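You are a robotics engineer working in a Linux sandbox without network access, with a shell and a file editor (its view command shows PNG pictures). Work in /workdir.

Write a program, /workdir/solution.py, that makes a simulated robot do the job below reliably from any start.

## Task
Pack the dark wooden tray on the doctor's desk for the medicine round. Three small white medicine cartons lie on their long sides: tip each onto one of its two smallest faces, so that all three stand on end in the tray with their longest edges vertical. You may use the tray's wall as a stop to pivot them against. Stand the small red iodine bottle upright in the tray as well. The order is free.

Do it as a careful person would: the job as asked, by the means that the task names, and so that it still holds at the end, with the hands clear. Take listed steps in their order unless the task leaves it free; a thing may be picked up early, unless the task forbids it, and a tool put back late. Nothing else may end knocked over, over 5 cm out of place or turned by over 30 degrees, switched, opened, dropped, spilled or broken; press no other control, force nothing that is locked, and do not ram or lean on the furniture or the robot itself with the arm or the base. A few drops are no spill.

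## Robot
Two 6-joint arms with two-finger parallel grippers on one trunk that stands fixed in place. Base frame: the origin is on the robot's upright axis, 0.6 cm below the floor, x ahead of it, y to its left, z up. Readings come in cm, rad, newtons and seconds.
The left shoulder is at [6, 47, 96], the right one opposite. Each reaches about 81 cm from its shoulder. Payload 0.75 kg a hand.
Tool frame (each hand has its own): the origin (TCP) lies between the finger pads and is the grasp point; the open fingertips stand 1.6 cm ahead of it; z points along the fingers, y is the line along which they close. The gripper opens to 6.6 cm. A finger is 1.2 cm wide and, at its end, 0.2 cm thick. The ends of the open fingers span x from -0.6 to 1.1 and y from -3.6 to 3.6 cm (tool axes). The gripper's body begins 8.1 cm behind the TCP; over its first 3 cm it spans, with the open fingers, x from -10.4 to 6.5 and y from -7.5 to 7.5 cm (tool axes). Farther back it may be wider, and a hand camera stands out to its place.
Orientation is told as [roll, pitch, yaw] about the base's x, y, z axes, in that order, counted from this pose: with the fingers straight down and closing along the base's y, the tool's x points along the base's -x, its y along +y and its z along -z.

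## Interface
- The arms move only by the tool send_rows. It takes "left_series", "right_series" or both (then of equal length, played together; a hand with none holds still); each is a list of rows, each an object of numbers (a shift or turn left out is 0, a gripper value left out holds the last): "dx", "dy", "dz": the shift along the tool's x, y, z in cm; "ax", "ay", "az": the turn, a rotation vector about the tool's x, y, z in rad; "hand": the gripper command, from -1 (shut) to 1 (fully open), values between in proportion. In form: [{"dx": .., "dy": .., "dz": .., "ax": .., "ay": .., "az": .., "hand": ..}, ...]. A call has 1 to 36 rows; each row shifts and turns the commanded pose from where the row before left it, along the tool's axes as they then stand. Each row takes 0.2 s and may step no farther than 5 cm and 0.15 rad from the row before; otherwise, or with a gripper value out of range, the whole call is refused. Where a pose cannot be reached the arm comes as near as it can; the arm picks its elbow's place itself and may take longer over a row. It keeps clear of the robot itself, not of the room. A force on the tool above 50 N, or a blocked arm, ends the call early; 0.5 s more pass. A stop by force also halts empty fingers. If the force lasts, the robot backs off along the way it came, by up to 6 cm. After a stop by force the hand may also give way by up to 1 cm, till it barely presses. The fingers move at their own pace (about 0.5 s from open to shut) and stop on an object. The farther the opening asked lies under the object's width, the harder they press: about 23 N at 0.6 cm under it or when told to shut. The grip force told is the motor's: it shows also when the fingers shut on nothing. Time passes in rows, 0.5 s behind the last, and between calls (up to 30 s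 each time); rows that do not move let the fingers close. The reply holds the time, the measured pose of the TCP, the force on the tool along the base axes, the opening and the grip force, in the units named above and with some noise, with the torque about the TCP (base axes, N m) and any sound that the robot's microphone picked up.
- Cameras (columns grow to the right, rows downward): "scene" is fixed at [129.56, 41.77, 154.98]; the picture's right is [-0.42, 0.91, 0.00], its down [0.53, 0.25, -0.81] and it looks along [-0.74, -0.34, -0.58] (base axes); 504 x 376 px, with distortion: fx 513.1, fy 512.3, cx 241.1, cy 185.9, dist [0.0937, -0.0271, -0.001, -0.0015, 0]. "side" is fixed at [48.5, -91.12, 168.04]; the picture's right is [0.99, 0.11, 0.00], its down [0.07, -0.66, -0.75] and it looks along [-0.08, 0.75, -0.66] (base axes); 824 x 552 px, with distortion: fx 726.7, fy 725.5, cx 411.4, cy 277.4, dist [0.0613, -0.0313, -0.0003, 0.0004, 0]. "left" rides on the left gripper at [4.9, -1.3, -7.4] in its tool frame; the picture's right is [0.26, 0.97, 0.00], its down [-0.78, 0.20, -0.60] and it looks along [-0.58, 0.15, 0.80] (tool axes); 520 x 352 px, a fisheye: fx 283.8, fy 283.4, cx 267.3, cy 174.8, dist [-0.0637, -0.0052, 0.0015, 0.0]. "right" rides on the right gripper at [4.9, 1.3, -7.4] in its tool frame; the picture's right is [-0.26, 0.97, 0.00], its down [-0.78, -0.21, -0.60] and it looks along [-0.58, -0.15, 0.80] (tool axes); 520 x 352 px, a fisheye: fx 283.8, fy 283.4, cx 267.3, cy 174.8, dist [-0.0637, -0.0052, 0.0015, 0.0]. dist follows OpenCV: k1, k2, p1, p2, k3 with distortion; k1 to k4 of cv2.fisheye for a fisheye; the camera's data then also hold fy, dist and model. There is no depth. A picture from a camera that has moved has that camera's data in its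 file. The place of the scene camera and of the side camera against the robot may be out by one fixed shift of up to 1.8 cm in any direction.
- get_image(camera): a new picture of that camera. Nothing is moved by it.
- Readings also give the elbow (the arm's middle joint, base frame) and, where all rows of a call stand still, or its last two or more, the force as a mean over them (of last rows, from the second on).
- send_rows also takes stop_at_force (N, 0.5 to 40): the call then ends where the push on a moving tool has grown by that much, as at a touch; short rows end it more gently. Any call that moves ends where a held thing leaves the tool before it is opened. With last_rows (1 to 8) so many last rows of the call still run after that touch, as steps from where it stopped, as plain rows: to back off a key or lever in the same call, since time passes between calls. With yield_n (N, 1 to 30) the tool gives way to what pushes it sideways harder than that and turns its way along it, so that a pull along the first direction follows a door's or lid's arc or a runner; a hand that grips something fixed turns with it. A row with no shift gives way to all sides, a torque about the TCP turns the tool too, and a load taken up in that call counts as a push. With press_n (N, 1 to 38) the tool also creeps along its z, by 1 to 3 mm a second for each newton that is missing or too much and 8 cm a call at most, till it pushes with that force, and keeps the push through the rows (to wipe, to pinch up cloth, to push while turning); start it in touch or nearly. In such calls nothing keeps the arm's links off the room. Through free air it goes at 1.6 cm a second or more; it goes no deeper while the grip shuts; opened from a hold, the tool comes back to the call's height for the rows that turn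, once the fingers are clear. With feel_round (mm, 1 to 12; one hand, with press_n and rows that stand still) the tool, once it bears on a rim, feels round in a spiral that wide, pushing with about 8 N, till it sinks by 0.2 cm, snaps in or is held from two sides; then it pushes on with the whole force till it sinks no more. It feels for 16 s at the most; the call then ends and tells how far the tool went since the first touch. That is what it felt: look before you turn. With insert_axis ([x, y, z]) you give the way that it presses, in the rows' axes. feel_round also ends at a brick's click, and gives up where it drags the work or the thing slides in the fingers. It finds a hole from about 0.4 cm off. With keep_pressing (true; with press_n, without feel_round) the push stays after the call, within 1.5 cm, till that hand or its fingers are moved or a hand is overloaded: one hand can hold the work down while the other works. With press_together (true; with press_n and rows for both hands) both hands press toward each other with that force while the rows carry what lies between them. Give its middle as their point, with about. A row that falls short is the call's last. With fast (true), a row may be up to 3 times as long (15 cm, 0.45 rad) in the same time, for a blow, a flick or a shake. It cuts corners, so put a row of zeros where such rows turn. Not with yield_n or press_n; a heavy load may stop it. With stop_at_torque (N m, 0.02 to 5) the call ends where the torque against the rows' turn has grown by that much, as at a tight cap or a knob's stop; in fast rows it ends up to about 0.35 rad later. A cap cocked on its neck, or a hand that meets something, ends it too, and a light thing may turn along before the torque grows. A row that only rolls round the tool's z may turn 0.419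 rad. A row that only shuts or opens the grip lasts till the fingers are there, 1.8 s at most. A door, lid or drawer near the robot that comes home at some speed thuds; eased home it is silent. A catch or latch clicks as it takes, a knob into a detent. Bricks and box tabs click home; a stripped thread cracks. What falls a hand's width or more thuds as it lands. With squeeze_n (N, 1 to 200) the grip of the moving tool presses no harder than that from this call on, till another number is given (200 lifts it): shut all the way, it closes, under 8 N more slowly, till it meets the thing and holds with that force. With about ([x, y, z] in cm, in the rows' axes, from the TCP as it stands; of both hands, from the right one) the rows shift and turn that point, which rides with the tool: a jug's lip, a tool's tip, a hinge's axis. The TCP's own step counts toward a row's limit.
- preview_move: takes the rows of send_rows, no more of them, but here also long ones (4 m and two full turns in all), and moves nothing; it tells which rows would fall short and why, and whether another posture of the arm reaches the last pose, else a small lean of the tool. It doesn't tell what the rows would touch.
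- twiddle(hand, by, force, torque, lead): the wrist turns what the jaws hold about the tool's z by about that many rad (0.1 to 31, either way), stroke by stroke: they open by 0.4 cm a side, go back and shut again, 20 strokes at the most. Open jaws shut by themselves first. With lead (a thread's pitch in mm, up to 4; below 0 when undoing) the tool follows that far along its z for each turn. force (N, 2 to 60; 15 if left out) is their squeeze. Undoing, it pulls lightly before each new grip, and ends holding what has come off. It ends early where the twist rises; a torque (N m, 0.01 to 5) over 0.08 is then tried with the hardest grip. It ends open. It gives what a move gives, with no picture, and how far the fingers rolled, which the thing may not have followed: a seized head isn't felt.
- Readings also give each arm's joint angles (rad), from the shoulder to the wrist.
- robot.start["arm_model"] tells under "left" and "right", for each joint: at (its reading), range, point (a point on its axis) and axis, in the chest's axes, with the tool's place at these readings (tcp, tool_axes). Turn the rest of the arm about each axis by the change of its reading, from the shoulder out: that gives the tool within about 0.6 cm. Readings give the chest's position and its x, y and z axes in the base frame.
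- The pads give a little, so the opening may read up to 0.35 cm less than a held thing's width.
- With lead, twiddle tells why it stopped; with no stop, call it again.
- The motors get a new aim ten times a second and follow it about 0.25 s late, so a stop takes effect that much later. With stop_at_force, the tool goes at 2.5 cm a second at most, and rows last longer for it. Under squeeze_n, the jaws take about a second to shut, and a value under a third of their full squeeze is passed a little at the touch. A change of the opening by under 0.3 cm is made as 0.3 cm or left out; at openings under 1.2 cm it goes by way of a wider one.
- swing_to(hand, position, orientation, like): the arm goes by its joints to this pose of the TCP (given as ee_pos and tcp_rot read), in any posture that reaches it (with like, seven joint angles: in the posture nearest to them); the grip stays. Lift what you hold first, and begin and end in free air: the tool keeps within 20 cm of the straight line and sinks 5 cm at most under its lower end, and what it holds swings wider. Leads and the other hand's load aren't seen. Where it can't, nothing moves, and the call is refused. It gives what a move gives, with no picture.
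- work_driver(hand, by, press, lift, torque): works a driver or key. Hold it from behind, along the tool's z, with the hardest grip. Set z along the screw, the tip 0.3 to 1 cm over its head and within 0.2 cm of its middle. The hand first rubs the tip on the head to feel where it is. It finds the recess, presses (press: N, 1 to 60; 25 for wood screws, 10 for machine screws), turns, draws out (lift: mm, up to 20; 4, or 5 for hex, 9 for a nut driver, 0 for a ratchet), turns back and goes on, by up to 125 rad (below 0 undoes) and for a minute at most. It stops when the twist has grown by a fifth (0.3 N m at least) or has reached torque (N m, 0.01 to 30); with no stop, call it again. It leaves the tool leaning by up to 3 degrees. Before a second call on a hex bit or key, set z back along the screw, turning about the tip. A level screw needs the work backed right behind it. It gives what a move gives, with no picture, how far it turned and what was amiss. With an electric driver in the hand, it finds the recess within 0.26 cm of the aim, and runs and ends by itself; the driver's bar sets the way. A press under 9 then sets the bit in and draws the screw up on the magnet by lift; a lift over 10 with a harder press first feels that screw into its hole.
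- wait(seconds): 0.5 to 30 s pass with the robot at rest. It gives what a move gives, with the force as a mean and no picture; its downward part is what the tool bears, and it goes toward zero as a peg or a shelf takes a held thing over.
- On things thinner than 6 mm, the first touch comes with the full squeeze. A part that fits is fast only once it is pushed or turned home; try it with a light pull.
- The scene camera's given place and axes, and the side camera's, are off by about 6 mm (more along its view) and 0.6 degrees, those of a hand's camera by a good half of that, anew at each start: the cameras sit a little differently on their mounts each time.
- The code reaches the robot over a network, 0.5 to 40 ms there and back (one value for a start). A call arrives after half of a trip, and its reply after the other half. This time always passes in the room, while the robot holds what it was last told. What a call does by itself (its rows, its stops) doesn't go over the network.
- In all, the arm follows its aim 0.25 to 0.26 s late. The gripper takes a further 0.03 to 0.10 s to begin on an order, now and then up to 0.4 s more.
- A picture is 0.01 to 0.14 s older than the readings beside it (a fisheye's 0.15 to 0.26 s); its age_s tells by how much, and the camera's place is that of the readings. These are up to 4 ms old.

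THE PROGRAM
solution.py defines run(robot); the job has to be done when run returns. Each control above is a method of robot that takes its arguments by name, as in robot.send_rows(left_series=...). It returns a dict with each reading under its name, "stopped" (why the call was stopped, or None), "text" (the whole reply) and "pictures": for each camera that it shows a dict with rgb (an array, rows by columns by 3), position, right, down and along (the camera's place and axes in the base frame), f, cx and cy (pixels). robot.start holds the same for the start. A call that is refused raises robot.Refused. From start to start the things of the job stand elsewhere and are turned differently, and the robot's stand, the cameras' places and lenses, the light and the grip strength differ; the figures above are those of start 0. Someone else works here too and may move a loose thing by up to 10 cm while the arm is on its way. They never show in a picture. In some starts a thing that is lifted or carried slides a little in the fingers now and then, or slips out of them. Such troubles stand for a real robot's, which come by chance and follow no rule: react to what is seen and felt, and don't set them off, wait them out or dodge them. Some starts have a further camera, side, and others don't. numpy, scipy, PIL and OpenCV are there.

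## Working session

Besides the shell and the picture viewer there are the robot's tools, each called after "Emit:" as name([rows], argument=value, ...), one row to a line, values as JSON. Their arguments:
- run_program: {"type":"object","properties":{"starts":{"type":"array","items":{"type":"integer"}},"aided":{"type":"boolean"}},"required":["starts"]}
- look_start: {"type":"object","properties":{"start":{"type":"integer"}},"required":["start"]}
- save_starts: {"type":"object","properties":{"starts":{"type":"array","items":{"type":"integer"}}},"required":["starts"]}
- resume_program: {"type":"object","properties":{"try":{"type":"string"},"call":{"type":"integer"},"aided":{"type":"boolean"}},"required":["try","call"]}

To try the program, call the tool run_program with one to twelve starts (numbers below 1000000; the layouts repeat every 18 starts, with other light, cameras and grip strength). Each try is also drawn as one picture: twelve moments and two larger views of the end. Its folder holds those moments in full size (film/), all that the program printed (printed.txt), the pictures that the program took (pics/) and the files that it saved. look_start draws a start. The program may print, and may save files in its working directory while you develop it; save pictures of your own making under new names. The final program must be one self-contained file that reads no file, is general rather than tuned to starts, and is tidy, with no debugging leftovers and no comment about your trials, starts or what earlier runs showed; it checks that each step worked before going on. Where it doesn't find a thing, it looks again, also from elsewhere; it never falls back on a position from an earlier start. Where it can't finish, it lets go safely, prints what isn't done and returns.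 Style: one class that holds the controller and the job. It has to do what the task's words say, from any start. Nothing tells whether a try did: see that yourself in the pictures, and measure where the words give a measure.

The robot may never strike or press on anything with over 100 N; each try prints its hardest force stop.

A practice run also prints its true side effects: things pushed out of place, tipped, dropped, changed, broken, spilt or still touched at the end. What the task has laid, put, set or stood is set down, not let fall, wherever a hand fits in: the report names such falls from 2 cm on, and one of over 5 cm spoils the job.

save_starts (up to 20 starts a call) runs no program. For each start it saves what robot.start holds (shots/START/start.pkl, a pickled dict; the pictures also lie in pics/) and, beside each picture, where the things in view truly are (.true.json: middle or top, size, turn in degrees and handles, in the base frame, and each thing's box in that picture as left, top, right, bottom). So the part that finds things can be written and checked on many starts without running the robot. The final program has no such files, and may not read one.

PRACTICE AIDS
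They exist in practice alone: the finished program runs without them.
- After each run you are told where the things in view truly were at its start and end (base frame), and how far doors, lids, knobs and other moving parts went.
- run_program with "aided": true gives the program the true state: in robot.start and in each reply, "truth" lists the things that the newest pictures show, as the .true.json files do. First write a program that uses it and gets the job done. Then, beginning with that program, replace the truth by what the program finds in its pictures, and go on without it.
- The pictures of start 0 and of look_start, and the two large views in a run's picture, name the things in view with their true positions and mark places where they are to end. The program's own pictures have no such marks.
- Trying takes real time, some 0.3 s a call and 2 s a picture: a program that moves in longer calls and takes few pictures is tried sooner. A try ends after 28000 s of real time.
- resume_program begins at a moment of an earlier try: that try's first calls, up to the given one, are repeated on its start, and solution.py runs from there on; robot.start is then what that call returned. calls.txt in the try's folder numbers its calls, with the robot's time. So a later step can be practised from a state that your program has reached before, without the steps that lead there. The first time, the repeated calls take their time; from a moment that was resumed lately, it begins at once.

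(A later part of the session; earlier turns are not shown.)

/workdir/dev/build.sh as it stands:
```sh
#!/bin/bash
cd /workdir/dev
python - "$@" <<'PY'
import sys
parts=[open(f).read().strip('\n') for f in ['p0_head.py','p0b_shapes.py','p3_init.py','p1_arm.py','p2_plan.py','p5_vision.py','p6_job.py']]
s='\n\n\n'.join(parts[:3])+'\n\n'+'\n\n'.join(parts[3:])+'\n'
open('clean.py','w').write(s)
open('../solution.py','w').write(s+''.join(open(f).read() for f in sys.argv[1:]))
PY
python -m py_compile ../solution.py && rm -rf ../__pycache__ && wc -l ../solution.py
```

Emit:
run_program(starts=[65,84,90,73], aided=true)

```text
start 65: the program ran to its end; ended at 399 s after 242 calls; force stops 0; side effects: sample box broken; picture: runs/064_start65/film.png
truly, at the start (base frame, cm): medicine box middle [28.3, -18.5, 76.6], turned 16.0 degrees; wooden tray middle [51.7, -5.4, 77.3], turned -94.0 degrees; medicine box middle [33.6, -6.1, 76.6], turned 74.0 degrees; medicine box middle [27.9, 0.8, 76.6], turned 96.0 degrees; iodine bottle middle [36.7, 18.3, 78.3], turned -70.0 degrees; wooden tray top [51.7, -5.4, 75.4], turned -94.0 degrees; keyboard six key middle [67.9, 5.7, 75.8], slid to -0.0 (shut 0.0, open 0.2); keyboard nine key middle [67.7, 3.6, 75.9], slid to -0.0 (shut 0.0, open 0.2); keyboard three key middle [68.1, 7.8, 75.7], slid to -0.0 (shut 0.0, open 0.2)
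truly, at the end (base frame, cm): medicine box middle [53.6, -1.3, 79.3], turned 162.0 degrees; wooden tray middle [51.7, -5.4, 77.3], turned -94.0 degrees; medicine box middle [56.8, -12.6, 79.3], turned -18.0 degrees; medicine box middle [46.9, -8.3, 79.3], turned -18.0 degrees; iodine bottle middle [47.4, 1.6, 79.6], turned 4.0 degrees; wooden tray top [51.7, -5.4, 75.4], turned -94.0 degrees
truly, parts that move: keyboard six key slides from 0 (shut) to 2 (open) mm: -0 at the start, -0 to -0 on the way, -0 at the end; keyboard nine key slides from 0 (shut) to 2 (open) mm: -0 at the start, -0 to -0 on the way, -0 at the end; keyboard three key slides from 0 (shut) to 2 (open) mm: -0 at the start, -0 to -0 on the way, -0 at the end; desk upper drawer slides from 0 (shut) to 330 (open) mm: 0 at the start, 0 to 0 on the way, 0 at the end; keyboard eight key slides from 0 (shut) to 2 (open) mm: -0 at the start, -0 to -0 on the way, -0 at the end; keyboard five key slides from 0 (shut) to 2 (open) mm: -0 at the start, -0 to -0 on the way, -0 at the end; keyboard seven key slides from 0 (shut) to 2 (open) mm: -0 at the start, -0 to -0 on the way, -0 at the end; keyboard two key slides from 0 (shut) to 2 (open) mm: -0 at the start, -0 to -0 on the way, -0 at the end
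!heard: crack
!stop stopped in row 4 (right hand): the held thing left the tool; the commanded pose is now the measured one [-0.0 -1.0  0.0 -1.0  0.0 -0.0]
Not done: something was heard to crack

start 84: the program ran to its end; ended at 443 s after 264 calls; force stops 0; side effects: none; picture: runs/064_start84/film.png
truly, at the start (base frame, cm): medicine box middle [32.4, -12.3, 77.2], turned 64.0 degrees; wooden tray middle [49.8, -2.0, 77.9], turned -91.0 degrees; medicine box middle [27.9, -1.4, 77.2], turned -162.0 degrees; medicine box middle [28.2, 7.1, 77.2], turned 108.0 degrees; iodine bottle middle [29.6, 18.1, 79.0], turned -51.0 degrees; wooden tray top [49.8, -2.0, 76.0], turned -91.0 degrees; mouse mat middle [51.1, -1.4, 74.9], turned -161.0 degrees; keyboard three key middle [65.4, 12.1, 76.4], slid to -0.0 (shut 0.0, open 0.2); keyboard six key middle [65.3, 10.0, 76.5], slid to -0.0 (shut 0.0, open 0.2); keyboard nine key middle [65.2, 7.9, 76.6], slid to -0.0 (shut 0.0, open 0.2); keyboard two key middle [67.5, 12.0, 76.4], slid to -0.0 (shut 0.0, open 0.2); keyboard five key middle [67.4, 9.9, 76.5], slid to -0.0 (shut 0.0, open 0.2); keyboard eight key middle [67.3, 7.8, 76.6], slid to -0.0 (shut 0.0, open 0.2); pen middle [67.6, 19.9, 75.2], turned 179.0 degrees; keyboard zero key middle [69.6, 14.0, 76.3], slid to -0.0 (shut 0.0, open 0.2); keyboard one key middle [69.6, 11.9, 76.4], slid to -0.0 (shut 0.0, open 0.2)
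truly, at the end (base frame, cm): medicine box middle [51.1, 5.8, 79.9], turned 163.0 degrees; wooden tray middle [49.8, -2.0, 77.9], turned -91.0 degrees; medicine box middle [44.5, -9.0, 79.9], turned -17.0 degrees; medicine box middle [55.6, -5.4, 79.9], turned -17.0 degrees; iodine bottle middle [45.0, 4.9, 80.3], turned 48.0 degrees; wooden tray top [49.8, -2.0, 76.0], turned -91.0 degrees
truly, parts that move: keyboard three key slides from 0 (shut) to 2 (open) mm: -0 at the start, -0 to -0 on the way, -0 at the end; keyboard six key slides from 0 (shut) to 2 (open) mm: -0 at the start, -0 to -0 on the way, -0 at the end; keyboard nine key slides from 0 (shut) to 2 (open) mm: -0 at the start, -0 to -0 on the way, -0 at the end; keyboard two key slides from 0 (shut) to 2 (open) mm: -0 at the start, -0 to -0 on the way, -0 at the end; keyboard five key slides from 0 (shut) to 2 (open) mm: -0 at the start, -0 to -0 on the way, -0 at the end; keyboard eight key slides from 0 (shut) to 2 (open) mm: -0 at the start, -0 to -0 on the way, -0 at the end; keyboard zero key slides from 0 (shut) to 2 (open) mm: -0 at the start, -0 to -0 on the way, -0 at the end; keyboard one key slides from 0 (shut) to 2 (open) mm: -0 at the start, -0 to -0 on the way, -0 at the end
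!stop stopped in row 4 (left hand): the held thing left the tool; the commanded pose is now the measured one [ 0.0 -0.0 -1.0 -1.0  0.0  1.0]
!stop stopped in row 3 (left hand): the held thing left the tool; the commanded pose is now the measured one [ 0.0 -2.0  1.0  2.0  1.0 -3.0]
!not borne [ 0.0 -0.0 -0.3] 1.0:1.00/3.9 0.6:0.64/3.6 0.2:0.07/3.5 -0.2:-0.27/3.8 -0.6:-0.29/3.6
All three cartons and the bottle stand in the tray.

start 90: the program ran to its end; ended at 375 s after 238 calls; force stops 0; side effects: none; picture: runs/064_start90/film.png
truly, at the start (base frame, cm): medicine box middle [41.1, -18.9, 77.1], turned 51.0 degrees; wooden tray middle [59.0, 1.8, 77.8], turned -87.0 degrees; medicine box middle [38.2, -5.0, 77.1], turned 57.0 degrees; medicine box middle [41.1, 5.0, 77.1], turned 63.0 degrees; iodine bottle middle [36.0, 12.6, 78.8], turned -72.0 degrees; wooden tray top [59.0, 1.8, 75.9], turned -87.0 degrees; mouse mat middle [60.3, 2.5, 74.7], turned -157.0 degrees
truly, at the end (base frame, cm): medicine box middle [54.2, 1.8, 79.8], turned -145.0 degrees; wooden tray middle [59.0, 1.8, 77.8], turned -87.0 degrees; medicine box middle [53.8, 8.4, 79.8], turned -145.0 degrees; medicine box middle [64.5, 5.3, 79.8], turned 35.0 degrees; iodine bottle middle [58.1, -5.1, 80.1], turned -126.0 degrees; wooden tray top [59.0, 1.8, 75.9], turned -87.0 degrees
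truly, parts that move: desk upper drawer slides from 0 (shut) to 330 (open) mm: 0 at the start, 0 to 0 on the way, 0 at the end; keyboard nine key slides from 0 (shut) to 2 (open) mm: -0 at the start, -0 to -0 on the way, -0 at the end; keyboard six key slides from 0 (shut) to 2 (open) mm: -0 at the start, -0 to -0 on the way, -0 at the end; keyboard three key slides from 0 (shut) to 2 (open) mm: -0 at the start, -0 to -0 on the way, -0 at the end; keyboard eight key slides from 0 (shut) to 2 (open) mm: -0 at the start, -0 to -0 on the way, -0 at the end; keyboard five key slides from 0 (shut) to 2 (open) mm: -0 at the start, -0 to -0 on the way, -0 at the end; keyboard two key slides from 0 (shut) to 2 (open) mm: -0 at the start, -0 to -0 on the way, -0 at the end; keyboard seven key slides from 0 (shut) to 2 (open) mm: -0 at the start, -0 to -0 on the way, -0 at the end
All three cartons and the bottle stand in the tray.

start 73: the program ran to its end; ended at 421 s after 257 calls; force stops 0; side effects: none; picture: runs/064_start73/film.png
truly, at the start (base frame, cm): medicine box middle [31.1, -12.3, 76.5], turned 124.0 degrees; wooden tray middle [54.8, 2.3, 77.2], turned -91.0 degrees; medicine box middle [32.1, -2.1, 76.5], turned -171.0 degrees; medicine box middle [38.0, 12.7, 76.5], turned 44.0 degrees; iodine bottle middle [50.0, 23.0, 78.3], turned -150.0 degrees; wooden tray top [54.8, 2.3, 75.3], turned -91.0 degrees; mouse mat middle [56.1, 2.9, 74.2], turned -161.0 degrees; keyboard three key middle [70.5, 16.3, 75.7], slid to -0.0 (shut 0.0, open 0.2); keyboard six key middle [70.3, 14.2, 75.8], slid to -0.0 (shut 0.0, open 0.2); keyboard nine key middle [70.2, 12.1, 75.8], slid to -0.0 (shut 0.0, open 0.2); keyboard two key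 middle [72.6, 16.2, 75.7], slid to -0.0 (shut 0.0, open 0.2); keyboard five key middle [72.4, 14.1, 75.8], slid to -0.0 (shut 0.0, open 0.2); keyboard eight key middle [72.3, 12.0, 75.8], slid to -0.0 (shut 0.0, open 0.2)
truly, at the end (base frame, cm): medicine box middle [56.9, -4.2, 79.2], turned -20.0 degrees; wooden tray middle [54.8, 2.3, 77.2], turned -91.0 degrees; medicine box middle [49.9, 2.4, 79.2], turned -20.0 degrees; medicine box middle [60.5, 5.9, 79.2], turned 160.0 degrees; iodine bottle middle [53.3, 8.8, 79.5], turned -141.0 degrees; wooden tray top [54.8, 2.3, 75.3], turned -91.0 degrees
truly, parts that move: keyboard three key slides from 0 (shut) to 2 (open) mm: -0 at the start, -0 to -0 on the way, -0 at the end; keyboard six key slides from 0 (shut) to 2 (open) mm: -0 at the start, -0 to -0 on the way, -0 at the end; keyboard nine key slides from 0 (shut) to 2 (open) mm: -0 at the start, -0 to -0 on the way, -0 at the end; keyboard two key slides from 0 (shut) to 2 (open) mm: -0 at the start, -0 to -0 on the way, -0 at the end; keyboard five key slides from 0 (shut) to 2 (open) mm: -0 at the start, -0 to -0 on the way, -0 at the end; keyboard eight key slides from 0 (shut) to 2 (open) mm: -0 at the start, -0 to -0 on the way, -0 at the end; desk upper drawer slides from 0 (shut) to 330 (open) mm: 0 at the start, 0 to 0 on the way, 0 at the end; keyboard seven key slides from 0 (shut) to 2 (open) mm: -0 at the start, -0 to -0 on the way, -0 at the end
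!changed 4 by [0.0 0.0 0.0] 0.0 bel 0.50 err [ 5.0  4.8 -0.0] tilt 0 h 5.0 foot 0.0
!pick failed 6.61
All three cartons and the bottle stand in the tray.
```

```bash
cd /workdir/dev; ./build.sh; cd ../runs; for d in 064*; do echo -n "$d: "; grep shut $d/notes.txt | head -24 | awk '{printf "%s/%s ", $3,$4}'; echo; done
```

```text
1406 ../solution.py
064_start65: 3.33/0.1 2.85/4.7 3.27/0.0 2.83/4.9 3.1/0.0 2.77/0.1 3.29/0.1 2.77/0.0 3.31/0.1 2.7/0.2 3.0/0.1 2.7/0.1 2.2/7.1 3.74/11.4 
064_start73: 3.33/0.1 2.91/6.5 3.3/0.0 2.91/5.0 3.78/14.5 3.3/0.0 2.91/5.0 
064_start84: 3.1/0.1 2.91/3.4 3.31/0.1 2.87/3.6 3.31/0.1 2.81/3.4 3.74/13.3 
064_start90: 3.28/0.1 2.84/3.7 3.76/12.2 3.08/0.1 2.88/2.9 3.28/0.1 2.84/3.8 
```

```bash
cd /workdir; wc -l solution.py; diff solution.py dev/clean.py && echo same; sed -n 1,330p solution.py
```

```text
1406 solution.py
same
"""Stand three medicine cartons on end, and the iodine bottle upright, in the wooden tray.

A carton is gripped across its thickness with the hand leaning one way, turned by a
right angle in the air and set down with the hand leaning the other way. Things and
cameras are located by fitting shape models to the edges in the pictures.
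Lengths are in cm and angles in rad.
"""
import functools
import itertools
import math
from types import SimpleNamespace as Record

import cv2
import numpy as np
from scipy.ndimage import gaussian_filter
from scipy.spatial.transform import Rotation

UP = np.array([0.0, 0.0, 1.0])
EYE = np.eye(3)
BASE = Record(p=np.zeros(3), R=EYE)
BALL = np.array([way for way in itertools.product((-1, 0, 1), repeat=3) if any(way)], float)
BALL /= np.linalg.norm(BALL, axis=1, keepdims=True)

# The robot. Joints: waist, shoulder, elbow, forearm roll, wrist pitch, wrist roll.
SIDE = {"left": -1.0, "right": 1.0}
UPPER_ARM, ELBOW_OFFSET, FOREARM, HAND = math.hypot(30, 6), math.atan2(6, 30), 30.0, 19.98
JOINT_MIN = np.array([-1.0, -1.5, 0.42, -2.8, 0.28, -2.95])
JOINT_MAX = np.array([2.0, 1.15, 2.9, 2.8, 2.12, 2.95])
# The usual error of each joint's reading, and a first guess at how far it rests off its aim after falling or rising.
JOINT_ERROR = np.array([0.02, 0.02, 0.02, 0.05, 0.04, 0.05])
JOINT_LAG = np.array([[0.003, 0.026, 0.006, 0.002, 0.004, 0.005], [-0.003, -0.008, -0.010, -0.002, -0.004, -0.005]])
FINGERS_DOWN = np.diag([-1.0, 1.0, -1.0])
# How far the jaws open, and the short last step by which they meet a carton slowly.
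FULL_OPENING, JAW_STEP = 6.6, 0.35
# The upward force (N) on a hand that is more than the joints' friction.
BLOCKED = 22.0
# Poses (x, y, z, heading, lean) from which the right hand overlooks the desk; the first is its home.
LOOKOUTS = [(22, -32, 109, 1.25, 0.45), (40, -26, 114, 1.6, 0.1), (22, -10, 114, 0.55, 0.3),
            (46, -18, 110, 2.0, 0.0), (32, -14, 112, 0.6, 0.0)]
DECK = (np.array([-5.0, 0.0, 80.5]), np.array([21.0, 62.0, 3.0]))
# Parts of the hand in tool axes, each given by two cross-sections (x from, to, y from, to, z).
# A finger's y counts from its pad.
FINGER_PARTS = [((-0.6, 1.1, 0.0, 0.3, 1.6), (-3.1, 3.2, 0.6, 2.8, -5.3)),
                ((-3.1, 3.2, 0.6, 2.8, -5.3), (-2.2, 2.2, 0.6, 2.8, -7.7))]
BODY_PARTS = [((-2.3, 2.0, -7.6, 7.6, -7.7), (-3.0, 3.0, -7.6, 7.6, -10.4)),
              ((-3.7, 3.0, -3.0, 3.0, -10.4), (-3.7, 3.5, -3.5, 3.5, -22.0)),
              ((-10.5, -10.1, -2.5, 2.5, -9.9), (-11.3, -3.5, -2.5, 2.5, -12.1)),
              ((-11.3, -3.5, -2.5, 2.5, -12.1), (-7.5, -3.5, -2.5, 2.5, -14.2)),
              ((4.3, 5.9, -2.4, 2.4, -7.4), (2.0, 6.5, -2.4, 2.4, -8.8))]

# The things, as half sizes; their own z is the axis that has to end vertical.
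KINDS = ["carton", "carton", "carton", "bottle"]
HALF = {"carton": np.array([1.5, 2.5, 3.9]), "bottle": np.array([2.0, 2.0, 4.25])}
# The bottle's outline, from its foot up: (share of its radius, height, whether the edge is sharp).
BOTTLE_RINGS = [(0, 0, True), (1, 0, True), (1, 0.7, True), (1, 3.9, True), (1, 5.3, False), (0.62, 6.6, False),
                (0.65, 8.5, True), (0, 8.5, True)]
POSTURE = {"end": EYE,
           "side": np.array([[0.0, 0.0, 1.0], [1.0, 0.0, 0.0], [0.0, 1.0, 0.0]]),
           "flat": np.array([[0.0, 0.0, 1.0], [0.0, -1.0, 0.0], [1.0, 0.0, 0.0]])}
# What to search the pictures for: each kind and posture at so many headings over this arc.
SEARCHES = {("carton", "side"): (6, math.pi), ("carton", "end"): (4, math.pi), ("carton", "flat"): (4, math.pi),
            ("bottle", "end"): (1, 0.0), ("bottle", "side"): (12, 2 * math.pi)}
# The tray's x runs from its low front wall to its back wall; z counts from the desk.
TRAY_X, TRAY_Y, TRAY_WALL = 11.5, 16.0, 1.2
TRAY_FOOT, TRAY_FLOOR, TRAY_FRONT, TRAY_RIM = 0.3, 1.3, 3.5, 6.1
# The desk: its rough height, its extent from the tray's middle to the front and sides, and what clears its front ledge.
DESK_HEIGHT, DESK_FRONT, DESK_SIDE, DESK_LEDGE = 74.0, 28.0, 25.0, 1.65
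# The belief from which on a thing counts as found, as needing no further look, and the tray as being in its place.
FOUND, PLAIN, IN_PLACE = 0.24, 0.32, 0.26
# The doubt from which on the thing to be gripped, or any other, counts as moved.
TARGET_MOVED, OTHER_MOVED = 0.09, 0.3

# The most that each kind is squeezed (N), and how far the jaws close in on it at the first and any further attempts.
SQUEEZE = {"carton": 8.0, "bottle": 14.0}
BITES = {"carton": (0.2, 0.2, 0.2, 0.25, math.inf), "bottle": (math.inf,)}
# The grip force (N) that will do for carrying, and that under which the fingers feel nothing.
FIRM, SLACK = 1.8, 0.5
# The opening under which the fingers hold nothing, and the TCP's height over a bottle's middle when they hold its cap.
EMPTY, CAP_HOLD = 1.0, 4.0
HOVER = {"pick": 6.5, "place": 3.5}
MOST_ROUNDS = 20


def turn(vector):
    """Rotation matrix of a rotation vector."""
    return cv2.Rodrigues(np.asarray(vector, float))[0]


def turn_between(start, end):
    """Rotation vector, in the base frame, that takes one set of axes to another."""
    return Rotation.from_matrix(end @ start.T).as_rotvec()


def about_z(angle):
    c, s = math.cos(angle), math.sin(angle)
    return np.array([[c, -s, 0.0], [s, c, 0.0], [0.0, 0.0, 1.0]])


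def about_y(angle):
    c, s = math.cos(angle), math.sin(angle)
    return np.array([[c, 0.0, s], [0.0, 1.0, 0.0], [-s, 0.0, c]])


def tool_axes(heading, lean):
    """Tool axes with level jaws; the fingers point down and, by lean, towards heading."""
    return about_z(heading) @ about_y(-lean) @ FINGERS_DOWN


def pose(p, R):
    """A position p with axes R, as columns. Things, solids and cameras have these two fields as well."""
    return Record(p=np.asarray(p, float), R=R)


def chain(a, b):
    """Pose b, given in the frame of a, in the frame that a is given in."""
    return pose(a.p + a.R @ b.p, a.R @ b.R)


def inverse(a):
    return pose(-a.R.T @ a.p, a.R.T)


def put(body, place):
    """Give a body the position and axes of a pose."""
    body.p, body.R = place.p, place.R
    return body


def raised(a, height):
    return pose(a.p + height * UP, a.R)


def backed_off(tool, height):
    """A tool pose, raised; fingers that lean forward are also drawn back along themselves."""
    back = tool.R[:, 2] / tool.R[2, 2] if tool.R[2, 0] < 0 else UP
    return pose(tool.p + height * back, tool.R)


def squared(held, thing):
    """A thing's pose in the tool's frame, once the closing pads have centred it and turned it square."""
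    if thing.round:
        axis = held.R[:, 2]
        wanted = axis * [1, 0, 1]
    else:
        axis = held.R[:, np.argmax(abs(held.R[1]))]
        wanted = axis * [0, 1, 0]
    return pose(held.p * [1, 0, 1], turn(np.cross(axis, wanted) / np.linalg.norm(wanted)) @ held.R)


def square(reach, spacing):
    """A level grid of points round the origin."""
    steps = np.arange(-reach, reach + spacing / 2, spacing)
    return np.array(list(itertools.product(steps, steps, [0])))


def block(frame, low, high):
    """Box between two corners of a frame."""
    low, high = np.asarray(low, float), np.asarray(high, float)
    return Record(p=frame.p + frame.R @ (low + high) / 2, R=frame.R, half=abs(high - low) / 2, round=False)


def lattice(near, far, spacing):
    """Points all over the surface of a part that is given by two cross-sections."""
    near, far = np.array(near), np.array(far)
    extent = [max(near[1] - near[0], far[1] - far[0]), max(near[3] - near[2], far[3] - far[2]), abs(far[4] - near[4])]
    steps = np.stack(np.meshgrid(*[np.linspace(0, 1, int(e / spacing) + 2) for e in extent]), -1).reshape(-1, 3)
    a, b, c = steps[(steps % 1 == 0).any(axis=1)].T
    x0, x1, y0, y1, z = (near + c[:, None] * (far - near)).T
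    return np.c_[x0 + a * (x1 - x0), y0 + b * (y1 - y0), z]


def distance(points, solid):
    """Distance of points from a box or a cylinder, negative inside it."""
    x, y, z = np.abs(solid.R.T @ (points.reshape(-1, 3) - solid.p).T)
    if solid.round:
        x, y = np.hypot(x, y), 0 * y
    x, y, z = x - solid.half[0], y - solid.half[1], z - solid.half[2]
    outside = np.sqrt(np.maximum(x, 0) ** 2 + np.maximum(y, 0) ** 2 + np.maximum(z, 0) ** 2)
    return (outside + np.minimum(np.maximum(np.maximum(x, y), z), 0)).reshape(points.shape[:-1])


def spaced(a, b, spacing):
    """Evenly spaced points between two."""
    count = max(round(np.linalg.norm(b - a) / spacing), 1)
    return a + (np.arange(count)[:, None] + 0.5) / count * (b - a)


def shape_of(lines, spacing):
    """Samples along edges, each given as (from, to, one face's normal, the other's, way out of the shape, sharp).

    A sharp edge shows where either face is seen; any other only where just one is.
    """
    samples = [(point, (b - a) / np.linalg.norm(b - a), *rest)
               for a, b, *rest in lines for point in spaced(a, b, spacing)]
    points, tangents, one, two, bulges, sharp = map(np.array, zip(*samples))
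    return Record(points=points, tangents=tangents, faces=np.array([one, two]), bulges=bulges, sharp=sharp)


def stacked(corners, rings, creased):
    """Edges of a shape made of scaled copies of a polygon; a ring is (scale, z, whether it is sharp)."""
    grid = np.array([[(x * scale, y * scale, z) for x, y in corners] for scale, z, _ in rings])
    after = np.roll(grid, -1, axis=1)
    normals = np.cross(after[1:] - grid[:-1], grid[1:] - after[:-1])
    normals /= np.linalg.norm(normals, axis=2, keepdims=True)
    for i, j in itertools.product(range(1, len(rings) - 1), range(len(corners))):
        face, below, beside = normals[i, j], normals[i - 1, j], normals[i, j - 1]
        yield grid[i, j], after[i, j], face, below, face + below, rings[i][2]
        if i < len(rings) - 2:
            yield grid[i, j], grid[i + 1, j], face, beside, (face + beside) / (1 + face @ beside), creased


def tray_lines():
    """Edges at which a wall's dark face meets the desk or the wall's lit top."""
    for out, along, rim in ((-EYE[0], TRAY_Y * EYE[1], TRAY_FRONT), (EYE[0], TRAY_Y * EYE[1], TRAY_RIM),
                            (-EYE[1], TRAY_X * EYE[0], TRAY_RIM), (EYE[1], TRAY_X * EYE[0], TRAY_RIM)):
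        foot, inner = out * [TRAY_X - 0.1, TRAY_Y, 0], 0.9 * along
        top = foot + (rim - 0.15) * UP
        yield top - inner, top + inner, out, 0 * UP, UP - out, False
        yield top - 1.1 * out - inner, top - 1.1 * out + inner, -out, 0 * UP, UP + out, False
        if out[0] < 1:
            yield foot + TRAY_FOOT * UP - along, foot + TRAY_FOOT * UP + along, out, -UP, out - UP, False


def skin_of(patches):
    """Patches of a surface, each given as (point, normal, whether it is red rather than pale)."""
    points, normals, red = map(np.array, zip(*patches))
    return Record(points=points, normals=normals, red=red)


def carton_shape():
    """A carton's edges, with a few pale patches (skin) and a fine grid over its printed faces (label)."""
    x, y, z = HALF["carton"]
    rings = [(0, -z, True), (1, -z, True), (1, z, True), (0, z, True)]
    shape = shape_of(stacked([(x, y), (-x, y), (-x, -y), (x, -y)], rings, True), 0.9)
    shape.skin = skin_of([((way * a, way * b, height), way * normal, False)
                          for way in (-1, 1) for height in (-2.4, 0, 2.4)
                          for a, b, normal in ((x, -1.3, EYE[0]), (x, 1.3, EYE[0]), (0, y, EYE[1]))])
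    shape.label = skin_of([((way * a, way * b, height), way * normal, False) for way in (-1, 1)
                           for height in np.linspace(0.3 - z, z - 0.3, 45) for across in np.linspace(-1, 1, 13)
                           for a, b, normal in ((x, across * (y - 0.4), EYE[0]), (across * (x - 0.4), y, EYE[1]))])
    return shape


def bottle_shape():
    """The bottle's edges, with a few pale and red patches (skin) and a fine grid over its label."""
    radius, _, z = HALF["bottle"]
    circle = [about_z(angle)[0] for angle in np.arange(64) * math.pi / 32]
    rings = [(scale, height - z, sharp) for scale, height, sharp in BOTTLE_RINGS]
    bands = ((radius, 1.6, 0, False), (radius, 3.0, 0, False), (1.7, 5.7, 0.5, True), (1.2, 7.7, 0.3, True))
    shape = shape_of(stacked([radius * way[:2] for way in circle[::4]], rings, False), 0.9)
    shape.skin = skin_of([(out * way + (height - z) * UP, way + rise * UP, red)
                          for way in circle[::8] for out, height, rise, red in bands])
    shape.label = skin_of([(radius * way + height * UP, way, False)
                           for way in circle for height in np.linspace(0.3 - z, 0.8, 30)])
    return shape


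def ramp(values, low, high):
    """-1 up to low, 1 from high on, and in proportion between."""
    return np.clip(2 * (values - low) / (high - low) - 1, -1, 1)


def project(view, points):
    """Pixels at which a camera sees points."""
    x, y, z = np.moveaxis((points - view.p) @ view.R, -1, 0)
    lens, k = view.lens, view.lens["dist"]
    if lens["model"] == "fisheye":
        radius = np.hypot(x, y) + 1e-6
        angle = np.arctan2(radius, z)
        s = np.minimum(angle, 1.3) ** 2
        scale = angle * (1 + s * (k[0] + s * (k[1] + s * (k[2] + s * k[3])))) / radius
        x, y = x * scale, y * scale
    else:
        x, y = x / np.maximum(z, 1), y / np.maximum(z, 1)
        s = np.minimum(x * x + y * y, 1)
        scale = 1 + s * (k[0] + s * (k[1] + s * k[4]))
        x, y = (x * scale + 2 * k[2] * x * y + k[3] * (s + 2 * x * x),
                y * scale + 2 * k[3] * x * y + k[2] * (s + 2 * y * y))
    return np.stack([lens["f"] * x + lens["cx"], lens["fy"] * y + lens["cy"]], -1)


def sample(image, pixels):
    """Values of an image at pixel places; zero outside it."""
    flat = pixels.reshape(-1, 2).astype(np.float32)
    padded = np.resize(flat, (len(flat) // 512 + 1, 512, 2))
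    values = cv2.remap(image, padded, None, cv2.INTER_LINEAR).reshape(-1, *image.shape[2:])
    return values[:len(flat)].reshape(pixels.shape[:-1] + image.shape[2:])


def pattern(view, blur):
    """The details of about this size in a picture, all brought to much the same contrast."""
    light = view.colour[..., 0]
    detail = cv2.GaussianBlur(light, (0, 0), blur) - cv2.GaussianBlur(light, (0, 0), 2 * blur)
    return detail / np.sqrt(cv2.GaussianBlur(detail ** 2, (0, 0), 2 * blur) + 0.02 ** 2)


def search(score, starts, spread, stages, count=700):
    """The vector with the best score(vectors, margin), found in ever smaller clouds round the best ones so far."""
    draws, best = np.random.default_rng(0).normal(size=(count, len(spread))) * spread, np.atleast_2d(starts)
    for size, margin in stages:
        tries = np.vstack([best, np.resize(best, draws.shape) + size * draws])
        best = tries[np.argsort(-score(tries, margin))[:count // 80 + 2]]
    return best[0]


def moved(body, pivot, moves):
    """Places and axes of a body after each of many moves (shift, turn about a pivot)."""
    turns = Rotation.from_rotvec(moves[:, 3:]).as_matrix()
    return pivot + moves[:, :3] + turns @ (body.p - pivot), turns @ body.R


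def counter_moved(body, pivot, moves):
    """Places and axes at which a body appears to a camera that makes those moves."""
    turns = Rotation.from_rotvec(-moves[:, 3:]).as_matrix()
    return pivot + np.einsum("nij,nj->ni", turns, body.p - pivot - moves[:, :3]), turns @ body.R


def make_move(bodies, pivot, move):
    """Carry out one such move."""
    for body in bodies:
        (body.p,), (body.R,) = moved(body, pivot, move[None])


def tether(body, anchor, shift, twist):
    """Declare how far, along and about an anchor's axes, a body may truly be from where it is now."""
    body.anchor, body.expected = anchor, chain(inverse(anchor), body)
    body.slack = np.r_[np.broadcast_to(shift, 3), np.broadcast_to(twist, 3)]
    return body
```

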